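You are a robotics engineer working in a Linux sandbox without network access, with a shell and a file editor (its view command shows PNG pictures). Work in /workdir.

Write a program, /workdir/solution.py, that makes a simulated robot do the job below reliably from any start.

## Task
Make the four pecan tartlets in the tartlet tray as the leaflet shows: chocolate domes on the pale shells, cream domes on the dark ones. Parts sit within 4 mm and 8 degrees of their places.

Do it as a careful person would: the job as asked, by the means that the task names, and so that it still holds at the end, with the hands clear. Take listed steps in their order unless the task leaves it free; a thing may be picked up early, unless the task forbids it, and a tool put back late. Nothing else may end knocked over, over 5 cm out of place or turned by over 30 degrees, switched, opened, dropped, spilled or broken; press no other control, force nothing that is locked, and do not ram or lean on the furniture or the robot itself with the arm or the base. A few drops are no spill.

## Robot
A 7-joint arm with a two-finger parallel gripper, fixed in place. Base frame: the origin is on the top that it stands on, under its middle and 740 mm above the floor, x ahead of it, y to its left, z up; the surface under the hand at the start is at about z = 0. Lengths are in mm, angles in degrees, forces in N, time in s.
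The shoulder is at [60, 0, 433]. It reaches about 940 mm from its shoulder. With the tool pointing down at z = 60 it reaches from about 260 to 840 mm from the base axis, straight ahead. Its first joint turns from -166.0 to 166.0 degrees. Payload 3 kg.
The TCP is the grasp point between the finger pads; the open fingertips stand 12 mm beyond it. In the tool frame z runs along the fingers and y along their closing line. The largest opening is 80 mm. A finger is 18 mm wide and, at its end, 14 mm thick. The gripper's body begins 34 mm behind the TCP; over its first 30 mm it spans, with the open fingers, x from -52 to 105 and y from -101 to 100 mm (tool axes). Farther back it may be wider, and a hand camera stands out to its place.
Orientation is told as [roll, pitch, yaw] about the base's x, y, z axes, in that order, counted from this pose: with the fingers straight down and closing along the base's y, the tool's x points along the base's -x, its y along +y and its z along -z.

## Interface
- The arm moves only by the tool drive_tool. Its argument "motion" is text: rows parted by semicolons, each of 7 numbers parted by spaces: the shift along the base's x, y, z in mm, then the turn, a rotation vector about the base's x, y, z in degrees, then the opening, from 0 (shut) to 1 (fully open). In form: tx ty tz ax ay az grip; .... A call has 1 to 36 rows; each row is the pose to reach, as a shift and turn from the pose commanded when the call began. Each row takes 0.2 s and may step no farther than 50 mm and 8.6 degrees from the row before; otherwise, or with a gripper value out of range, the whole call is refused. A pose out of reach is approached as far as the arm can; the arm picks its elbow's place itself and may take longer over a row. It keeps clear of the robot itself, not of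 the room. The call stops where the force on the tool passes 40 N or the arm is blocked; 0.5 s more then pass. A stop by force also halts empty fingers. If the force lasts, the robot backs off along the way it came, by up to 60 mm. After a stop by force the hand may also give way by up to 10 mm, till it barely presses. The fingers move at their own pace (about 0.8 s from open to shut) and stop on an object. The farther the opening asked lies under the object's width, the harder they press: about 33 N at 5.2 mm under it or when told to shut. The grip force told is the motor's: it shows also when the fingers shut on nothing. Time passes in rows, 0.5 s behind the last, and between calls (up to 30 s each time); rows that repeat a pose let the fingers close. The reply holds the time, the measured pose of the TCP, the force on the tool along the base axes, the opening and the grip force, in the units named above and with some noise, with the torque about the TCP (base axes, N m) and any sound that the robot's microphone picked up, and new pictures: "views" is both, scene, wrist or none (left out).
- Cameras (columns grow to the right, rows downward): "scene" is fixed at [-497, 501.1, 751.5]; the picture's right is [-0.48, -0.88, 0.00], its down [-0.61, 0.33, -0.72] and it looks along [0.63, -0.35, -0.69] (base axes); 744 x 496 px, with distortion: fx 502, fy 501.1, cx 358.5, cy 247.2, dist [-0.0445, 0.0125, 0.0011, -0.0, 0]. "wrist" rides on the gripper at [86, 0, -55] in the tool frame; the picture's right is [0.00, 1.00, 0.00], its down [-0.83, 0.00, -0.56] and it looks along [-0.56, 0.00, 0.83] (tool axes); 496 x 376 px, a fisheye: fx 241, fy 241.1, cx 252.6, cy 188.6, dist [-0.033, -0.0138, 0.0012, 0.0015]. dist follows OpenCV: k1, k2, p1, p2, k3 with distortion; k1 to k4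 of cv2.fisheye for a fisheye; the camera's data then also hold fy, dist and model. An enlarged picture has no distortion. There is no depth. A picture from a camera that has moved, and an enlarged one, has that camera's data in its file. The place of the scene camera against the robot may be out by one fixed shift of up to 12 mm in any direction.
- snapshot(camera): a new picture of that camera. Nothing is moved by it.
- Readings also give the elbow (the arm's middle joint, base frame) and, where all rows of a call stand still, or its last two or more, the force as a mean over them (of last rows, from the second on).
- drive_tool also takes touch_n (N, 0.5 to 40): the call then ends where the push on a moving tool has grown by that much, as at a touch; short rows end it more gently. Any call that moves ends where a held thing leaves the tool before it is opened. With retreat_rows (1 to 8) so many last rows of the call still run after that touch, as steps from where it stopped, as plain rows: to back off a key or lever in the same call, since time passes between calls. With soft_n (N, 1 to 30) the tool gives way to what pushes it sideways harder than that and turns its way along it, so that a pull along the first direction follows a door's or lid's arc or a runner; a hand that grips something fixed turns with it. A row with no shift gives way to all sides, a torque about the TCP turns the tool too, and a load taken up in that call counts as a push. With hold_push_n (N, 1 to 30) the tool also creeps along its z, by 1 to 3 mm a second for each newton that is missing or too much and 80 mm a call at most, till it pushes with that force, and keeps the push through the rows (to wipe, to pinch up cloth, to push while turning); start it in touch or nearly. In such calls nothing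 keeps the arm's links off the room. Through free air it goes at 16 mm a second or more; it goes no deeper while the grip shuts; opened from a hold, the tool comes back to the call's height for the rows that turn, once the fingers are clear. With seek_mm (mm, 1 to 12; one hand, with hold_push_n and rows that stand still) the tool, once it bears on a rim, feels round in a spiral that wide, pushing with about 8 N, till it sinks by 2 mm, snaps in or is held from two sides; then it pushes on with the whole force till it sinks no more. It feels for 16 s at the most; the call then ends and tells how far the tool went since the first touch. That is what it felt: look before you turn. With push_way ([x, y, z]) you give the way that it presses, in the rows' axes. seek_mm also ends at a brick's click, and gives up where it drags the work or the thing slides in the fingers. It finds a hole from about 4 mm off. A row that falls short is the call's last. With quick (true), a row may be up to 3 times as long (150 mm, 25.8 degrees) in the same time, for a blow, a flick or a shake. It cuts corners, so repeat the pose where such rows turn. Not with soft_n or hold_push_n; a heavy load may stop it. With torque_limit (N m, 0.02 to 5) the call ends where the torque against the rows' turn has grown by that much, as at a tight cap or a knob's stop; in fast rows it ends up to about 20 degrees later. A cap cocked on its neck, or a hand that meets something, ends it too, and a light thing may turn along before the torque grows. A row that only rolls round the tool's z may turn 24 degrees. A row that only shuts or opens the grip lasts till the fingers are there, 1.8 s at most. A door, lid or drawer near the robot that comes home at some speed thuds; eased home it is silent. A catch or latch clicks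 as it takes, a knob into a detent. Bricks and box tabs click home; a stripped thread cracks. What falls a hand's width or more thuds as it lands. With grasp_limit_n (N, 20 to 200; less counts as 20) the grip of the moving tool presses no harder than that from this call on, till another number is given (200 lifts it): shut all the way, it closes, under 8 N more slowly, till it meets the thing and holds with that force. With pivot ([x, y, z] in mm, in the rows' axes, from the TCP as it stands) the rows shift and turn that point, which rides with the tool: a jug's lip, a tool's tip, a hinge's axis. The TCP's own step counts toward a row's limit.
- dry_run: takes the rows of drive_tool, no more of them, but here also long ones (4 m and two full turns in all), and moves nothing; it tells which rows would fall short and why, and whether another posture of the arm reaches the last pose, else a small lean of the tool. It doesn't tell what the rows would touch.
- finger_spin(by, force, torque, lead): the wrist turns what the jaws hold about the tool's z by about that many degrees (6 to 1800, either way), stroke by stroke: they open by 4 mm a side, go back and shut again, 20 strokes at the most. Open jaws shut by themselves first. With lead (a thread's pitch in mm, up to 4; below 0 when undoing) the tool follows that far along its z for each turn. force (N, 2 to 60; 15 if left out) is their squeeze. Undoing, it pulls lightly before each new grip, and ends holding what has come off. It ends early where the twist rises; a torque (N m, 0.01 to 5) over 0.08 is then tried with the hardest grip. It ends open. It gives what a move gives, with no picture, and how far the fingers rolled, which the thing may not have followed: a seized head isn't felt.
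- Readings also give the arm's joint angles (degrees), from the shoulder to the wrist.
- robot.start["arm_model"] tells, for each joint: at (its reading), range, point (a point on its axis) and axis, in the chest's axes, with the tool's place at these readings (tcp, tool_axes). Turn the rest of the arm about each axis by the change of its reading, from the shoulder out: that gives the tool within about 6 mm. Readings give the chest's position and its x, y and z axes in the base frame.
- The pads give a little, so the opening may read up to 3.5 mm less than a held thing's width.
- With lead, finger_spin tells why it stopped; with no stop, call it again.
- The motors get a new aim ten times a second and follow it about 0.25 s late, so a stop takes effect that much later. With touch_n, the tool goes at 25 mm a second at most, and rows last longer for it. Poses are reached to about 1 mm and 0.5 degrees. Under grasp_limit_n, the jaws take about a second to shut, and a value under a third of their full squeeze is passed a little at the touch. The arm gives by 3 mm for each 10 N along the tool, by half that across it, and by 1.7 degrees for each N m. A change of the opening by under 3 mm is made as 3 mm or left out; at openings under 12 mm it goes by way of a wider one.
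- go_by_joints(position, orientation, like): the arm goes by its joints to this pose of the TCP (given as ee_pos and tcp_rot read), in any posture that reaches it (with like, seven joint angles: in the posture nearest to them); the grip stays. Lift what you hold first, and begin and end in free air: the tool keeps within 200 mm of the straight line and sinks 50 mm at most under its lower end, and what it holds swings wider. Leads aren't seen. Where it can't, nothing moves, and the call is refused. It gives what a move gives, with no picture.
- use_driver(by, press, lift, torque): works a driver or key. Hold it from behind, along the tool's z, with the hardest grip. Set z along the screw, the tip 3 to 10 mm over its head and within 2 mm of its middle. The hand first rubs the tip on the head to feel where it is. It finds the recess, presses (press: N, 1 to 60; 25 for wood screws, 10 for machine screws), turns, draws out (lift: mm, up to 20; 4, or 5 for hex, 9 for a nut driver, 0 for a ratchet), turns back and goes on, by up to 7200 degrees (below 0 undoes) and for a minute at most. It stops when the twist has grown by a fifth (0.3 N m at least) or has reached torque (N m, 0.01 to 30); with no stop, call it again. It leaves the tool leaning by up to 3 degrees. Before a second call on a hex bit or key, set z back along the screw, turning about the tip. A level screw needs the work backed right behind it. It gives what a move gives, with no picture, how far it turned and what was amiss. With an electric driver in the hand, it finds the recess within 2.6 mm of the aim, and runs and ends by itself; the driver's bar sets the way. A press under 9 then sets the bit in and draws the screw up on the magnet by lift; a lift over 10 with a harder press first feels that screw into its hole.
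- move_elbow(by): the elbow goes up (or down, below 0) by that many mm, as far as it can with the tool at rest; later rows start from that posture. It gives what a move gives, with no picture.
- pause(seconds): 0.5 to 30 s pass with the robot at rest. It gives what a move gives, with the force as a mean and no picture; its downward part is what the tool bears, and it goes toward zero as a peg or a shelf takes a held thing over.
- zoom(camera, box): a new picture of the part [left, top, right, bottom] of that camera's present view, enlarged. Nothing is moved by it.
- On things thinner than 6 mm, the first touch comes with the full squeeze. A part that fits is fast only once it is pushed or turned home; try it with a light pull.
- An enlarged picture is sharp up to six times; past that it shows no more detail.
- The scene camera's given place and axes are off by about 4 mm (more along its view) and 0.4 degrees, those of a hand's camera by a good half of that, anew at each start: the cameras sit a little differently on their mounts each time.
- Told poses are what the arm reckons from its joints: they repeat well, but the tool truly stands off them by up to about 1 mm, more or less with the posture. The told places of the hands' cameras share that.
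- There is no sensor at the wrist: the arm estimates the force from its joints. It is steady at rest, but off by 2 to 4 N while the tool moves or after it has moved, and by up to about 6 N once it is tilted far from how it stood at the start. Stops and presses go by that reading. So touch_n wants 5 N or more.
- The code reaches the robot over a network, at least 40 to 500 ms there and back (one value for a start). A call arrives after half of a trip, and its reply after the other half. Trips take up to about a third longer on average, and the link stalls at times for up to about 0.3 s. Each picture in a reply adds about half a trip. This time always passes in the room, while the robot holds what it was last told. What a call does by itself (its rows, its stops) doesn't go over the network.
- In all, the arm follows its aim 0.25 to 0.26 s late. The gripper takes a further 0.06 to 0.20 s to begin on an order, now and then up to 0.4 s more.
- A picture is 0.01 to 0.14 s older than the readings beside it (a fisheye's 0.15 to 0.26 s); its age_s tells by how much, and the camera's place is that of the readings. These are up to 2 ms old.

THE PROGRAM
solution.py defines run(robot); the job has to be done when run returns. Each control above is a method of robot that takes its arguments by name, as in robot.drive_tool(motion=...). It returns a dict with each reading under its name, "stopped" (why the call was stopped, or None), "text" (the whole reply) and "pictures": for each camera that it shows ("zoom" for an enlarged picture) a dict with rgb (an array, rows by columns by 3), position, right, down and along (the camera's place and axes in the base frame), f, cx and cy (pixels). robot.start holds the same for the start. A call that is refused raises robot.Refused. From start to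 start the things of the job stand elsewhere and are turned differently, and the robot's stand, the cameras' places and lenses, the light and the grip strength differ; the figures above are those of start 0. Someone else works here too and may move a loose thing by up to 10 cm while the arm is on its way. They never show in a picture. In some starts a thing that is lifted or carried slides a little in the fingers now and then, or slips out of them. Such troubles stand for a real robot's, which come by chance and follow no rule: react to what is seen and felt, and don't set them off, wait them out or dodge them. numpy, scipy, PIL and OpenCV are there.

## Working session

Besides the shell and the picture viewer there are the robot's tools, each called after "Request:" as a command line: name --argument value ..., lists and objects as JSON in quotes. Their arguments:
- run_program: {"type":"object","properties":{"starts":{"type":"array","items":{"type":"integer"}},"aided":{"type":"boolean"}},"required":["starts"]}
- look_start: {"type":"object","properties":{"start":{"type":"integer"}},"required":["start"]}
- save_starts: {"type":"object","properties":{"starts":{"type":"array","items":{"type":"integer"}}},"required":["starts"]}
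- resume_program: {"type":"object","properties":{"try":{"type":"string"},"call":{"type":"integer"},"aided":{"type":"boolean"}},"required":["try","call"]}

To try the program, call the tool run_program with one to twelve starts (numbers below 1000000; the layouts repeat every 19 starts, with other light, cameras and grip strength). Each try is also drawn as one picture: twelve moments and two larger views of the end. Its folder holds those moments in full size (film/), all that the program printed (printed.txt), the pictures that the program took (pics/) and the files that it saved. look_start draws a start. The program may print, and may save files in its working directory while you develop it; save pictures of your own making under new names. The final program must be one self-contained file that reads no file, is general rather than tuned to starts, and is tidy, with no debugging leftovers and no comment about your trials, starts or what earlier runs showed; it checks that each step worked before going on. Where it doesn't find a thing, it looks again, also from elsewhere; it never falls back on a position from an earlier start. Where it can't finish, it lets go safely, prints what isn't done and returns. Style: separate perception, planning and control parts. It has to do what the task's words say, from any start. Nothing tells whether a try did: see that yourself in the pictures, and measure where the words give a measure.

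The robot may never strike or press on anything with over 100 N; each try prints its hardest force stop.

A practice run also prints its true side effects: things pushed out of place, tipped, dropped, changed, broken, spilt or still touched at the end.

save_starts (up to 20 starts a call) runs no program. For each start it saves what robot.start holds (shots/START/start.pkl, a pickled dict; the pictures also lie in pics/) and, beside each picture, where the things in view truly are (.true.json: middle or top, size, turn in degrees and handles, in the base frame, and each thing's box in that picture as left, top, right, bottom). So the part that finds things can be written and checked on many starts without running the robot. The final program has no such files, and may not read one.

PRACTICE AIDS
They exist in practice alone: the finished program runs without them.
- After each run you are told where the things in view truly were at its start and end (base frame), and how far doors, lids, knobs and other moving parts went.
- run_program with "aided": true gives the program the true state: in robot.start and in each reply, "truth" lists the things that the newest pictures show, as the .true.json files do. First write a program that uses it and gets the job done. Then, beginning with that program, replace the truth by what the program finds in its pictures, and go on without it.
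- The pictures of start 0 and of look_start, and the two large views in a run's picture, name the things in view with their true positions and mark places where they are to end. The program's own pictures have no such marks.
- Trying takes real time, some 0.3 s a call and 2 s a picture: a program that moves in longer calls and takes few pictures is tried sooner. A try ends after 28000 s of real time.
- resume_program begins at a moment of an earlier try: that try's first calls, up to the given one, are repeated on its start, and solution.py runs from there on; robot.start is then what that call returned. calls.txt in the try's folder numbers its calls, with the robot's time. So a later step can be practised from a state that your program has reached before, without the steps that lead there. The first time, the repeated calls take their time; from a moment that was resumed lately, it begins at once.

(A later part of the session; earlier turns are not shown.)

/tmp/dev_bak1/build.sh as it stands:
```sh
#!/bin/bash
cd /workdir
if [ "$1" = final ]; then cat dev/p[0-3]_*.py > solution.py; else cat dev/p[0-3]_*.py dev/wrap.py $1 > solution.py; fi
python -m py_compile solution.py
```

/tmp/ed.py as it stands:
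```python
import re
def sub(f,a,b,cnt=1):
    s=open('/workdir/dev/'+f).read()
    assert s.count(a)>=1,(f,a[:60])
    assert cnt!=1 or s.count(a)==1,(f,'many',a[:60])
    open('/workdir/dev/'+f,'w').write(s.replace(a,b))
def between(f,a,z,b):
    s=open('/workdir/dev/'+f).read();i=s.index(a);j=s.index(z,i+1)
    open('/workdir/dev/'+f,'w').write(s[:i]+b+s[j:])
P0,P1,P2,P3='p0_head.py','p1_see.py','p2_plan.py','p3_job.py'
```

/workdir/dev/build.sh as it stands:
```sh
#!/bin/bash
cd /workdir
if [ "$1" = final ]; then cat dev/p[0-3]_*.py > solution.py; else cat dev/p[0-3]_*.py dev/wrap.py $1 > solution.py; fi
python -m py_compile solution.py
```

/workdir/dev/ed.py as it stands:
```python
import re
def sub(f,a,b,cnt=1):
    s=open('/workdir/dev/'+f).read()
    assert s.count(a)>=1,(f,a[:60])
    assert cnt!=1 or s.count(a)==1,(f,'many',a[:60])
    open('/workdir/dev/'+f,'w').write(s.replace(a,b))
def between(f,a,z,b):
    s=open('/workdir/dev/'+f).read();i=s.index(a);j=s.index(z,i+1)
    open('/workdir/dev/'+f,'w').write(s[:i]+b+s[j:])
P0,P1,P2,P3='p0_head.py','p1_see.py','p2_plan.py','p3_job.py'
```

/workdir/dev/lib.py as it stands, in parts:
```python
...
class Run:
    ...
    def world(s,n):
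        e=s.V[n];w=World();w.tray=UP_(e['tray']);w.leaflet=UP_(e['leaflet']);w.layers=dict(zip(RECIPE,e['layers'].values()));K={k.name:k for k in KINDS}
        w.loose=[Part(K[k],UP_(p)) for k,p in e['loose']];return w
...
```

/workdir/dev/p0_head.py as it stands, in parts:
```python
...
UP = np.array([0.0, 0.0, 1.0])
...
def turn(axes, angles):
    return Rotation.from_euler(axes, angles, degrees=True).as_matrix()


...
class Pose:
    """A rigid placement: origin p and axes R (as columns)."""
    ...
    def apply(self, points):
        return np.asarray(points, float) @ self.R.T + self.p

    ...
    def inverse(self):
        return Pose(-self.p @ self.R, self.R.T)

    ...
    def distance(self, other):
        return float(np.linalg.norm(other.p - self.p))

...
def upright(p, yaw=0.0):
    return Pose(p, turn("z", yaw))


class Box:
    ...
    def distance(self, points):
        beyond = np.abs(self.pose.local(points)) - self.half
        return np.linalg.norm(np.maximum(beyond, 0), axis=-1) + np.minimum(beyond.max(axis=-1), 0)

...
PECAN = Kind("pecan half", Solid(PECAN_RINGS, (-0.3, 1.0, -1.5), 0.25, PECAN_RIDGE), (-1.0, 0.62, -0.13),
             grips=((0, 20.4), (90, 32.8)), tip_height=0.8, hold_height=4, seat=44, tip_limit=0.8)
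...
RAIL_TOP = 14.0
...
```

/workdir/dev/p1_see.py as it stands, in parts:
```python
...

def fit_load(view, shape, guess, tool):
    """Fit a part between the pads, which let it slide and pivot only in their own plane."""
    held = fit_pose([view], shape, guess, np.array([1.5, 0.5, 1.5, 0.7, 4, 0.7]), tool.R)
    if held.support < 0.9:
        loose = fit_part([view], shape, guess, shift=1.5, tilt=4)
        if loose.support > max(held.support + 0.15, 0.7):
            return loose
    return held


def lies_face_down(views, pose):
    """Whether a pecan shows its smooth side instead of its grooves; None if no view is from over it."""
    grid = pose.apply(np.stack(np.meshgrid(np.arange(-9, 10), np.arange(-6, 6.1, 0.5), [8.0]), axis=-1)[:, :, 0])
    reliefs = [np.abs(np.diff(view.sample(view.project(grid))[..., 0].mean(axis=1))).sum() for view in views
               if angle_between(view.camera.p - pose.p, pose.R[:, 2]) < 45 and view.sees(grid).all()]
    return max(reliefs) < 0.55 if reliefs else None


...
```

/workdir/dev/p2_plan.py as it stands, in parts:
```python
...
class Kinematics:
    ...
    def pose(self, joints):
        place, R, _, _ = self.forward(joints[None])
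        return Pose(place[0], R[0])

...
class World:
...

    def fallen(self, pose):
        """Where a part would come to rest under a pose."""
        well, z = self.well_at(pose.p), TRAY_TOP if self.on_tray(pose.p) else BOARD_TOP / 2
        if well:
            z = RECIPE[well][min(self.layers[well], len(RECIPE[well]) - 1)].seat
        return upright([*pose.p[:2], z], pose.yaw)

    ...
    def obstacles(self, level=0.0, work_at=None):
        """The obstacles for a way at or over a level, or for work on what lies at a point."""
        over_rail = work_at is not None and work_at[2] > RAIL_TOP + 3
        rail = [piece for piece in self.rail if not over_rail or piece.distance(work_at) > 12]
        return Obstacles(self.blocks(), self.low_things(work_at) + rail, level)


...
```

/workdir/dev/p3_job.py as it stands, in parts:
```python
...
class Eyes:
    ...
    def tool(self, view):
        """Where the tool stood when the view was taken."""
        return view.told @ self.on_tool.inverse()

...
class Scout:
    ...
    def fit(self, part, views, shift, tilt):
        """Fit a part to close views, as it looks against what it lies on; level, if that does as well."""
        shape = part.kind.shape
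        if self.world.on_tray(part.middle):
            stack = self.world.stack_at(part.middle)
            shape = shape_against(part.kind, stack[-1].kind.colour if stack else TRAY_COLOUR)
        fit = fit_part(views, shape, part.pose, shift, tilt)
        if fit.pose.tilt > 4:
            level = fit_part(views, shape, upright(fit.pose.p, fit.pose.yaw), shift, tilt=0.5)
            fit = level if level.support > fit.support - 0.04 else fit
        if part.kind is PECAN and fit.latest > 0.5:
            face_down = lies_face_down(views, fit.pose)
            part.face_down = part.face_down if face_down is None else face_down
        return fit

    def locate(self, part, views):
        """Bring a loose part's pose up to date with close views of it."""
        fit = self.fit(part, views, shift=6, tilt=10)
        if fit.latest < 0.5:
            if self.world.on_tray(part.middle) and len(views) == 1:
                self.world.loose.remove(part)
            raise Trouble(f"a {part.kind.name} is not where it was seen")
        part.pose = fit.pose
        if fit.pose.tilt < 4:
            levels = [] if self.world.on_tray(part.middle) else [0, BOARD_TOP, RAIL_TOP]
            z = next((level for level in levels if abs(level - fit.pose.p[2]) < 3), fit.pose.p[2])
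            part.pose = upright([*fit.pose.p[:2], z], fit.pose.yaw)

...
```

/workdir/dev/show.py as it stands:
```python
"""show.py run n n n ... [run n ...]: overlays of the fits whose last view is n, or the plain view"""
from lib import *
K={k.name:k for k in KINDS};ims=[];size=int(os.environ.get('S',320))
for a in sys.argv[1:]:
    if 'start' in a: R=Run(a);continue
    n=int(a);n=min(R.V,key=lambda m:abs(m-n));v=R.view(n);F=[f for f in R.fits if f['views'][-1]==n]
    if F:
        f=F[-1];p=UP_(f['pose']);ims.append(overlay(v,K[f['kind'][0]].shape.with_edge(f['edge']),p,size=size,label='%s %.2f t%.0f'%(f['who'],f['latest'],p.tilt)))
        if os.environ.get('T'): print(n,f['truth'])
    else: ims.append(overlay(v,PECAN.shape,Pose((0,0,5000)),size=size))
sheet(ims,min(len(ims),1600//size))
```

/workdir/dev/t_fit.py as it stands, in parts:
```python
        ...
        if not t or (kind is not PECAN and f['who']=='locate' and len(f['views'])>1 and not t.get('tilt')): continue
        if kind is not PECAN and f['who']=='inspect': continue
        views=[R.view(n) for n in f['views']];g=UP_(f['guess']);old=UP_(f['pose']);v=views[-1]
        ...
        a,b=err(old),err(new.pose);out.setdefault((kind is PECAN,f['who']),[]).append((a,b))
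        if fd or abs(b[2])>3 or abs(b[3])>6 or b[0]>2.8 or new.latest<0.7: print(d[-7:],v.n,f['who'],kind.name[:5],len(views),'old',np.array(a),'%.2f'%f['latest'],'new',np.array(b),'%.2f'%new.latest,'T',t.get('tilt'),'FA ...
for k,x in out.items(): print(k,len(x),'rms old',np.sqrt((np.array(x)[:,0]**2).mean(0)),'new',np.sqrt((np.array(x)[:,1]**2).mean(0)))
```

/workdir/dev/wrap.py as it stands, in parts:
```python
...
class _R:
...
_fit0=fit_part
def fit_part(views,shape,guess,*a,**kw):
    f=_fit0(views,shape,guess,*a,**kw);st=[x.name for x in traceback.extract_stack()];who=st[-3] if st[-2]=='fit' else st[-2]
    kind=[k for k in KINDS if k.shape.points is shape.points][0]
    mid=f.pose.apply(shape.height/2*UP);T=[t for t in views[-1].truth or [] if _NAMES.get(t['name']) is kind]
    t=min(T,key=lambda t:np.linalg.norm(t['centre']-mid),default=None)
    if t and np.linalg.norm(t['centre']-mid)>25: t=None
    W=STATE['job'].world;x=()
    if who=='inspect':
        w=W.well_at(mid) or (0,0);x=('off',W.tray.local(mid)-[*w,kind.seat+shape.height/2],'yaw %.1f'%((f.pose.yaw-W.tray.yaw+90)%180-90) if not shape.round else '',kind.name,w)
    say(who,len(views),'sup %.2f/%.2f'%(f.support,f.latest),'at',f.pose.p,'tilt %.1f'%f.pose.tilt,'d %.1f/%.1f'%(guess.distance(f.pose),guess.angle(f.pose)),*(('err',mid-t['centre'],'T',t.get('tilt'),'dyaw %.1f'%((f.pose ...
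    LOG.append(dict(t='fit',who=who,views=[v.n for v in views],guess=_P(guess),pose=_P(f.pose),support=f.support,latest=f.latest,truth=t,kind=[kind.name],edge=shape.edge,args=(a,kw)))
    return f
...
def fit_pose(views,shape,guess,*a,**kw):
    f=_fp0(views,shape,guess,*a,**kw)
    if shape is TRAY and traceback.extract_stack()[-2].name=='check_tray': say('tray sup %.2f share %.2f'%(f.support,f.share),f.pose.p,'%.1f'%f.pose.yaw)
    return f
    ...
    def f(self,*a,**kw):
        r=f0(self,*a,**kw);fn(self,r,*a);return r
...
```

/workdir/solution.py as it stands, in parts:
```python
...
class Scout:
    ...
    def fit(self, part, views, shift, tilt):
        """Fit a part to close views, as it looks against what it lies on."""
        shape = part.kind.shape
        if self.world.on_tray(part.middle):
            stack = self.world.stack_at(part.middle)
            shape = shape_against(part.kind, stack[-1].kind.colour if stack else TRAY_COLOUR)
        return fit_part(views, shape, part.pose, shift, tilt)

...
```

```bash
cd /workdir/dev; sed -i "s/'FACE DOWN'\*fd/'FACE DOWN'*int(fd)/" t_fit.py; time python t_fit.py 027 | tail -n +6
```

```text
start20 541 locate pecan 1 old [ 0.9 -1.5 -0.1 13.8] 1.00 new [ 1.  -1.6 -0.7 14.3] 1.00 T 0 
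start20 544 locate pecan 2 old [ 1.5 -3.2 -0.9 14.2] 0.62 new [ 1.5 -3.2 -1.1 14.4] 0.69 T 0 
start20 546 locate pecan 3 old [ 1.7 -3.3 -1.1 14.6] 0.64 new [ 1.6 -3.3 -1.3 14.5] 0.69 T 0 
start20 556 locate pecan 1 old [ 0.2 -1.3  0.4 14.5] 1.00 new [ 0.3 -1.5  0.1 15. ] 1.00 T 0 
start20 560 locate pecan 2 old [ 0.3 -2.5  0.2 13.8] 0.74 new [ 0.4 -2.6 -0.3 14.3] 0.82 T 0 
start20 562 locate pecan 3 old [ 0.5 -2.6 -0.6 14. ] 0.84 new [ 0.5 -2.8 -0.6 14. ] 0.84 T 0 
start20 572 locate pecan 1 old [ 0.2 -1.   0.4 14.6] 1.00 new [ 0.3 -1.1  0.3 15.1] 1.00 T 0 
start20 575 locate pecan 2 old [ 0.6 -2.4 -0.3 14. ] 0.76 new [ 0.6 -2.6 -0.4 14.2] 0.81 T 0 
start20 577 locate pecan 3 old [ 0.7 -2.6 -0.6 14.1] 0.80 new [ 0.7 -2.8 -0.7 13.9] 0.84 T 0 
start20 588 locate pecan 1 old [ 0.1 -0.9  0.2 14.4] 1.00 new [ 0.2 -1.1  0.2 14.7] 1.00 T 0 
start20 591 locate pecan 2 old [ 0.5 -2.7 -0.4 13.5] 0.76 new [ 0.6 -2.8 -0.5 14. ] 0.80 T 0 
start20 593 locate pecan 3 old [ 0.5 -2.6 -1.2 14. ] 0.81 new [ 0.5 -2.8 -1.  14. ] 0.85 T 0 
start20 603 locate pecan 1 old [ 0.2 -0.9  0.3 14.6] 1.00 new [ 0.2 -1.   0.3 15.1] 1.00 T 0 
start20 606 locate pecan 2 old [ 0.7 -2.3 -0.2 13.9] 0.73 new [ 0.6 -2.4 -0.4 14.5] 0.80 T 0 
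start20 621 locate pecan 1 old [ 1.2 -2.9 -1.2 24.9] 1.00 new [ 1.2 -3.1 -1.  25.1] 1.00 T 0 
start20 631 locate pecan 1 old [ 0.9 -1.8  9.  11.9] 1.00 new [ 0.9 -1.8  9.  11.7] 0.96 T 0 
start20 642 locate pecan 3 old [ 0.9 -0.4  2.3  7. ] 0.35 new [1.9 0.3 1.4 0. ] 0.50 T 0 
start20 650 locate pecan 1 old [ 1.8 -2.9  6.  10.9] 1.00 new [ 1.9 -3.1  6.4 10.8] 0.94 T 0 
start20 669 locate pecan 1 old [ 2.1 -3.6  5.4 11.5] 1.00 new [ 2.  -3.4  5.9 10.8] 0.95 T 0 
start20 673 locate pecan 2 old [ 3.1 -4.9  4.8 13.4] 1.00 new [ 2.9 -4.5  5.3 11.5] 0.94 T 0 
start20 675 locate pecan 3 old [ 3.9 -6.   3.8 15.4] 1.00 new [ 3.5 -5.2  0.2  0.1] 0.91 T 0 
_start3 309 locate filli 1 old [ 1.4  0.7  0.  -4.8] 0.93 new [  1.    0.5   0.  -13. ] 0.90 T 13 
_start3 386 locate choco 1 old [  0.2   0.5   0.  -12.1] 1.00 new [  0.2   0.5   0.  -12.1] 1.00 T 15 
_start3 389 locate choco 2 old [ 0.6  0.1  0.  -6.5] 0.82 new [  0.1  -0.3   0.  -15. ] 0.82 T 15 
_start3 392 locate choco 3 old [ 0.4  0.   0.  -3.4] 0.73 new [  0.3  -0.5   0.  -15. ] 0.76 T 15 
_start3 394 locate choco 4 old [ 0.4 -0.1  0.  -2.2] 0.72 new [  0.6  -0.8   0.  -15. ] 0.73 T 15 
_start3 398 watch_load choco 1 old [ 1.5 -2.5  0.  -6.1] 0.81 new [ 1.5 -2.5  0.  -6.1] 0.81 T 15 
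_start3 403 watch_load choco 1 old [ 2.1 -2.4  0.  -6.4] 0.81 new [ 2.  -2.4  0.  -6.5] 0.81 T 16 
_start3 455 locate choco 1 old [  1.6   0.5   0.  -11.6] 1.00 new [  1.6   0.5   0.  -11.6] 1.00 T 14 
_start3 458 locate choco 2 old [ 1.7  1.   0.  -7.8] 1.00 new [  1.9   1.4   0.  -13.9] 0.95 T 14 
_start5 162 watch_load pale  1 old [ 1.  -0.3  0.   0.2] 0.00 new [ 1.  -0.3  0.   0.2] 0.00 T 0 
_start5 249 locate filli 1 old [ 0.9  1.   0.  -0.3] 1.00 new [  0.3  -1.    0.  -13. ] 1.00 T 13 
_start5 290 locate filli 1 old [ 0.6  1.1  0.  -5.9] 1.00 new [  0.9   0.3   0.  -13. ] 1.00 T 13 
_start5 593 locate pecan 1 old [   0.2    6.7    0.3 -177.3] 1.00 new [   0.2    6.7    0.3 -177.3] 0.80 T 180 FACE DOWN
_start5 596 locate pecan 2 old [   0.3    2.8    0.5 -176.6] 1.00 new [   0.3    2.8    0.5 -176.6] 0.80 T 180 FACE DOWN
_start5 599 locate pecan 3 old [   0.3    2.1    0.5 -175.7] 1.00 new [   0.4    3.5    0.4 -179.9] 0.80 T 180 FACE DOWN
_start5 601 locate pecan 4 old [   0.3    2.1    0.5 -175.6] 1.00 new [   0.4    3.6    0.4 -179.9] 0.80 T 180 FACE DOWN
_start5 605 watch_load pecan 1 old [   0.8    1.     0.4 -177.3] 1.00 new [   0.8    0.9    0.4 -177.3] 0.66 T 180 
_start5 608 watch_load pecan 1 old [   1.1    3.4    0.  -178. ] 1.00 new [   1.1    3.4    0.2 -178. ] 0.66 T 180 
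_start5 618 inspect pecan 1 old [   0.6    1.5    0.2 -179.2] 1.00 new [   0.6    1.5    0.2 -179.2] 0.80 T 180 FACE DOWN
_start5 693 inspect pecan 1 old [   0.6    1.5    0.1 -179.4] 1.00 new [   0.6    1.5    0.1 -179.4] 0.80 T 180 FACE DOWN
_start7 103 locate dark  1 old [  0.7   0.8   0.  -10.6] 0.94 new [  0.7   0.8   0.  -10.6] 0.94 T 12 
_start7 278 locate filli 1 old [ 1.8  0.8  0.  -0.7] 1.00 new [  1.4   0.3   0.  -10. ] 1.00 T 10 
_start7 315 locate choco 1 old [ 1.3  0.4  0.  -9.8] 0.98 new [ 1.3  0.4  0.  -9.8] 0.98 T 11 
_start7 323 locate choco 4 old [ 1.  -0.   0.  -0.4] 0.83 new [  1.   -1.1   0.  -10.9] 0.76 T 11 
_start7 398 watch_load cream 1 old [ 0.6 -0.1  0.   0.2] 0.00 new [ 0.6 -0.1  0.   0.2] 0.00 T 0 
_start7 399 watch_load cream 1 old [ 0.6 -0.1  0.   0.2] 0.00 new [ 0.6 -0.1  0.   0.2] 0.00 T 0 
_start7 400 watch_load cream 1 old [ 0.6 -0.1  0.   0.2] 0.00 new [ 0.6 -0.1  0.   0.2] 0.00 T 0 
_start7 401 watch_load cream 1 old [ 0.6 -0.1  0.   0.2] 0.00 new [ 0.6 -0.1  0.   0.2] 0.00 T 0 
_start7 402 watch_load cream 1 old [ 0.6 -0.1  0.   0.2] 0.00 new [ 0.6 -0.1  0.   0.2] 0.00 T 0 
_start7 403 watch_load cream 1 old [ 0.6 -0.1  0.   0.2] 0.00 new [ 0.6 -0.1  0.   0.2] 0.00 T 0 
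_start7 404 watch_load cream 1 old [ 0.6 -0.1  0.   0.2] 0.00 new [ 0.6 -0.1  0.   0.2] 0.00 T 0 
_start7 405 watch_load cream 1 old [ 0.6 -0.1  0.   0.2] 0.00 new [ 0.6 -0.1  0.   0.2] 0.00 T 0 
_start7 406 watch_load cream 1 old [ 0.6 -0.1  0.   0.2] 0.00 new [ 0.6 -0.1  0.   0.2] 0.00 T 0 
_start7 407 watch_load cream 1 old [ 0.6 -0.1  0.   0.2] 0.00 new [ 0.6 -0.1  0.   0.2] 0.00 T 0 
_start8 261 locate filli 1 old [ 1.6  1.4  0.  -7.3] 0.90 new [  1.3   1.    0.  -14. ] 0.90 T 14 
_start8 407 locate cream 1 old [  1.6   1.8   0.  -10.7] 1.00 new [  1.6   2.1   0.  -15. ] 1.00 T 15 
_start9 263 locate filli 1 old [ 0.9  1.   0.  -0.9] 0.91 new [  1.    0.1   0.  -10. ] 0.92 T 10 
_start9 361 locate choco 1 old [ 0.6  0.5  0.  -9.7] 1.00 new [ 0.6  0.5  0.  -9.7] 1.00 T 11 
_start9 364 locate choco 2 old [ 1.4 -0.2  0.  -0.7] 0.96 new [  0.9  -0.2   0.  -11. ] 0.89 T 11 
_start9 367 locate choco 3 old [ 2.1 -0.5  0.   5.2] 0.98 new [  1.   -0.7   0.  -11. ] 0.97 T 11 
_start9 369 locate choco 4 old [ 2.1 -0.3  0.   6.1] 0.97 new [  1.3  -1.2   0.  -11. ] 0.97 T 11 
_start9 511 watch_load pecan 1 old [  4.2  -5.7   0.5 -27.9] 0.86 new [  4.3   1.1  -0.1 -30.5] 0.73 T 35 
(False, 'locate') 141 rms old [1.  1.4 0.  3.1] new [1.  1.4 0.  5.1]
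(False, 'watch_load') 202 rms old [1.  0.7 0.  1.3] new [1.  0.7 0.  1.3]
(True, 'locate') 119 rms old [ 0.9  1.6  1.4 32.9] new [ 0.9  1.6  1.3 33.3]
(True, 'watch_load') 56 rms old [ 1.3  1.3  1.7 34.1] new [ 0.9  1.   1.3 33.9]
(True, 'inspect') 49 rms old [ 1.1  0.9  0.4 36.2] new [ 1.   0.8  0.5 36.3]
real	1m19.757s
user	1m30.524s
sys	0m0.819s
```

```bash
cd /workdir/dev; python - <<'E'
from ed import *
sub(P3,'''        if fit.pose.tilt > 4:
            level = fit_part(views, shape, upright(fit.pose.p, fit.pose.yaw), shift, tilt=0.5)
            fit = level if level.support > fit.support - 0.04 else fit
''','')
sub(P3,'against what it lies on; level, if that does as well.','against what it lies on.')
sub(P3,'''        fit = self.fit(part, views, shift=6, tilt=10)
''','''        fit = self.fit(part, views, shift=6, tilt=1 if self.world.on_rail(part.middle) else 10)
''')
sub(P2,'''        over_rail = work_at is not None and work_at[2] > RAIL_TOP + 3
        rail = [piece for piece in self.rail if not over_rail or piece.distance(work_at) > 12]
''','''        rail = [] if work_at is not None and self.on_rail(work_at) else self.rail
''')
sub(P2,'''    def fallen(self, pose):''','''    def on_rail(self, point):
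        return point[2] > RAIL_TOP + 3 and any(piece.distance(point * [1, 1, 0] + 5 * UP) < 0 for piece in self.rail)

    def fallen(self, pose):''')
between(P1,'def fit_load(','def lies_face_down','''def fit_load(view, shape, guess, tool):
    """Fit a part between the pads, which let it slide and pivot in their own plane but hardly otherwise."""
    leeway = np.array([1.5, 0.5, 1.5, 0.7, 4, 0.7])
    held = fit_pose([view], shape, guess, leeway, tool.R)
    if held.support > 0.9:
        return held
    middle = Pose(guess.apply(shape.height / 2 * UP), tool.R)
    moves = [Pose((0, 0, z), turn("y", angle)) for angle in (-40, -20, 0, 20, 40) for z in (0, 5)]
    others = [fit_pose([view], shape, middle @ move @ middle.inverse() @ guess, leeway, tool.R) for move in moves]
    other = max(others + [fit_part([view], shape, guess, shift=1.5, tilt=4)], key=lambda fit: fit.support)
    return other if other.support > max(held.support + 0.12, 0.7) else held


''')
s=open('t_fit.py').read()
s=s.replace("        if kind is not PECAN and f['who']=='inspect': continue","        if f['who']!='watch_load': continue").replace("or new.latest<0.7","or 0<new.latest<0.6")
open('t_fit.py','w').write(s)
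E
time python t_fit.py 02[67]; S=400 python show.py 027_start9 501 511 027_start3 534 027_start0 575
```

```text
start20 770 watch_load pecan 1 old [  2.8  -1.  -10.3   0. ] 0.77 new [  2.8  -1.  -10.3   0. ] 0.77 T 1 
start20 773 watch_load pecan 1 old [ 2.  -0.8 12.  16.1] 0.71 new [ 2.  -0.7 11.9 16.1] 0.71 T 0 
_start3 94 watch_load dark  1 old [ 4.3 -0.9  0.   0.4] 0.83 new [ 4.3 -0.9  0.   0.4] 0.83 T 0 
_start3 98 watch_load dark  1 old [ 4.9 -0.6  0.   0.8] 0.85 new [ 5.  -0.7  0.   0.6] 0.84 T 0 
_start3 131 watch_load pale  1 old [ 3.7 -0.7  0.   1.5] 0.99 new [ 3.7 -0.7  0.   1.5] 0.99 T 0 
_start3 138 watch_load pale  1 old [ 4.3 -0.2  0.   0.8] 0.94 new [ 4.2 -0.2  0.   0.8] 0.93 T 0 
_start3 172 watch_load pale  1 old [ 3.4 -0.6  0.   1.1] 0.97 new [ 3.4 -0.6  0.   1.1] 0.97 T 0 
_start3 180 watch_load pale  1 old [3.6 0.3 0.  0.8] 0.97 new [3.4 0.3 0.  0.9] 0.95 T 0 
_start3 220 watch_load pale  1 old [ 3.1 -1.7  0.   1.9] 0.90 new [ 3.1 -1.7  0.   1.9] 0.90 T 0 
_start3 223 watch_load pale  1 old [ 3.3 -2.   0.   1.2] 0.96 new [ 3.  -2.2  0.   2. ] 0.94 T 0 
_start3 340 watch_load filli 1 old [4.1 0.6 0.  1.2] 1.00 new [4.1 0.6 0.  1.2] 1.00 T 0 
_start3 346 watch_load filli 1 old [3.9 0.4 0.  1. ] 1.00 new [3.8 0.4 0.  0.9] 1.00 T 0 
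_start3 420 watch_load filli 1 old [ 3.9 -2.8  0.   1.3] 0.95 new [ 3.9 -2.8  0.   1.3] 0.95 T 0 
_start3 425 watch_load filli 1 old [ 4.6 -3.2  0.   1.4] 0.90 new [ 4.5 -3.2  0.   2.1] 0.86 T 0 
_start3 430 watch_load filli 1 old [ 4.4 -3.1  0.  -1.2] 0.91 new [ 4.3 -3.1  0.  -1.2] 0.91 T 3 
_start3 433 watch_load filli 1 old [ 4.1 -3.3  0.   2.4] 0.85 new [ 4.1 -3.3  0.   2.3] 0.82 T 0 
_start3 438 watch_load filli 1 old [ 4.5 -3.3  0.  -2.3] 0.90 new [ 4.5 -3.3  0.  -2.2] 0.90 T 3 
_start3 441 watch_load filli 1 old [ 4.3 -2.7  0.   3.1] 0.89 new [ 4.4 -2.6  0.   2.6] 0.89 T 0 
_start3 446 watch_load filli 1 old [ 4.5 -2.7  0.  -2.2] 0.90 new [ 4.4 -2.7  0.  -1.8] 0.90 T 3 
_start3 449 watch_load filli 1 old [ 4.2 -2.9  0.   3.3] 0.89 new [ 4.3 -2.9  0.   2.8] 0.86 T 0 
_start3 454 watch_load filli 1 old [ 4.2 -3.5  0.  -2.1] 0.89 new [ 4.2 -3.5  0.  -1.7] 0.89 T 3 
_start3 457 watch_load filli 1 old [ 4.9 -3.6  0.   2.5] 0.88 new [ 5.1 -3.7  0.   1.7] 0.96 T 1 
_start3 462 watch_load filli 1 old [ 3.9 -3.7  0.  -2.4] 0.89 new [ 3.9 -3.7  0.  -2.1] 0.90 T 3 
_start3 465 watch_load filli 1 old [ 4.3 -2.9  0.   3.4] 0.90 new [ 4.4 -2.9  0.   3.1] 0.90 T 0 
_start3 470 watch_load filli 1 old [ 4.3 -3.6  0.  -2.1] 0.91 new [ 4.2 -3.6  0.  -1.8] 0.91 T 3 
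_start3 473 watch_load filli 1 old [ 4.5 -3.3  0.   3.5] 0.91 new [ 4.7 -3.4  0.   2.9] 0.91 T 0 
_start3 478 watch_load filli 1 old [ 4.6 -3.4  0.  -2.1] 0.89 new [ 4.6 -3.4  0.  -1.7] 0.89 T 3 
_start3 481 watch_load filli 1 old [ 4.1 -3.5  0.   2.6] 0.91 new [ 4.1 -3.4  0.   2.2] 0.91 T 1 
_start3 486 watch_load filli 1 old [ 3.9 -3.9  0.  -1.8] 0.89 new [ 3.9 -3.9  0.  -1.3] 0.89 T 3 
_start3 489 watch_load filli 1 old [ 4.7 -3.   0.  -0.2] 0.88 new [ 4.7 -3.   0.   0. ] 0.86 T 1 
_start3 494 watch_load filli 1 old [ 4.4 -2.9  0.  -2.1] 0.90 new [ 4.4 -2.9  0.  -2.2] 0.90 T 3 
_start3 497 watch_load filli 1 old [ 4.3 -3.2  0.   2.8] 0.85 new [ 4.3 -3.2  0.   2.8] 0.85 T 1 
_start3 523 watch_load choco 1 old [ 2.9 -2.9  0.  -6.9] 0.76 new [ 2.9 -2.9  0.  -6.9] 0.76 T 13 
_start3 526 watch_load choco 1 old [ 3.6 -4.   0.  -1.9] 0.87 new [ 3.2 -3.9  0.  -1.8] 0.85 T 13 
_start3 574 watch_load pecan 1 old [ 3.3 -0.6 -0.4  1.9] 1.00 new [ 3.1 -0.7 -0.5  1.2] 0.95 T 0 
_start4 314 watch_load filli 1 old [ 3.1 -0.9  0.   0.9] 0.99 new [ 2.9 -0.9  0.   0.8] 0.99 T 0 
_start4 319 watch_load filli 1 old [ 2.8 -1.2  0.   1. ] 0.89 new [ 2.8 -1.2  0.   0.8] 0.88 T 0 
_start4 520 watch_load choco 1 old [ 2.7  1.   0.  10.2] 0.79 new [ 3.5 -3.2  0.   5.7] 0.93 T 0 
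_start4 523 watch_load choco 1 old [  2.3   0.4   0.  -12.1] 0.82 new [  2.2   0.5   0.  -11.9] 0.80 T 13 
_start4 548 watch_load choco 1 old [ 2.7 -1.6  0.   5.5] 0.94 new [ 2.4 -1.5  0.   6. ] 0.94 T 0 
_start4 555 watch_load choco 1 old [ 3.  -1.6  0.  -5.3] 0.96 new [ 3.  -1.6  0.  -5. ] 0.96 T 6 
_start4 628 watch_load cream 1 old [ 3.1 -1.7  0.   0.3] 0.96 new [ 3.1 -1.7  0.   0.3] 0.96 T 0 
_start0 575 watch_load pecan 1 old [ 1.   2.2  6.6 -5.5] 0.95 new [ 0.8  2.2  6.6 -5.9] 0.90 T 11 
_start2 509 watch_load pecan 1 old [0.4 1.1 0.  3.5] 0.84 new [0.5 0.9 4.4 4. ] 0.83 T 1 
_start3 398 watch_load choco 1 old [ 1.5 -2.5  0.  -6.1] 0.81 new [0.5 0.9 0.  8.3] 0.82 T 15 
_start3 403 watch_load choco 1 old [ 2.1 -2.4  0.  -6.4] 0.81 new [ 2.  -2.4  0.  -6.5] 0.81 T 16 
_start5 605 watch_load pecan 1 old [   0.8    1.     0.4 -177.3] 1.00 new [   0.8    0.9    0.4 -177.3] 0.66 T 180 
_start5 608 watch_load pecan 1 old [   1.1    3.4    0.  -178. ] 1.00 new [   1.1    3.4    0.2 -178. ] 0.66 T 180 
_start9 511 watch_load pecan 1 old [  4.2  -5.7   0.5 -27.9] 0.86 new [ 3.3 -2.6  0.5 -0.8] 0.90 T 35 
(False, 'watch_load') 319 rms old [1.7 1.1 0.  1.8] new [1.7 1.1 0.  1.7]
(True, 'watch_load') 98 rms old [ 1.2  1.   2.1 25.9] new [ 0.9  0.9  1.9 25.5]
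real	1m8.888s
user	1m7.517s
sys	0m0.760s
```

View /tmp/a.png

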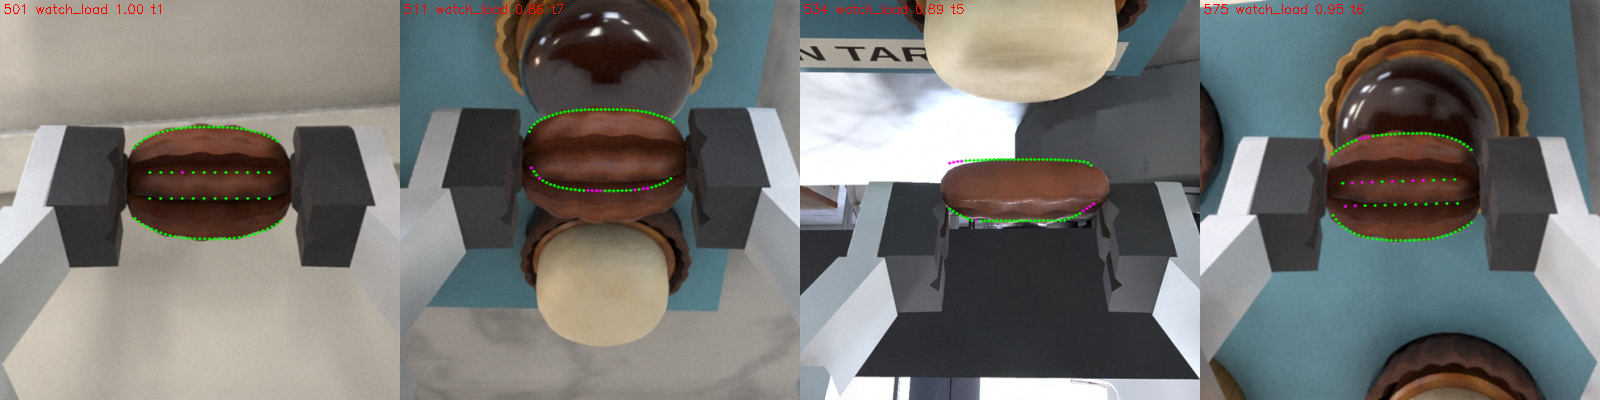

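```bash
cd /workdir/dev; python - <<'E'
s=open('wrap.py').read()
s=s.replace('''def fit_part(views,shape,guess,*a,**kw):
    f=_fit0(views,shape,guess,*a,**kw);st=[x.name for x in traceback.extract_stack()];who=st[-3] if st[-2]=='fit' else st[-2]
''','''_fl0=fit_load
def fit_load(view,shape,guess,tool): return _note(_fl0(view,shape,guess,tool),'watch_load',[view],shape,guess,(),{})
def fit_part(views,shape,guess,*a,**kw):
    f=_fit0(views,shape,guess,*a,**kw);st=[x.name for x in traceback.extract_stack()]
    return f if st[-2]=='fit_load' else _note(f,st[-3] if st[-2]=='fit' else st[-2],views,shape,guess,a,kw)
def _note(f,who,views,shape,guess,a,kw):
''')
open('wrap.py','w').write(s)
E
./build.sh
```

```text
(no output)
```

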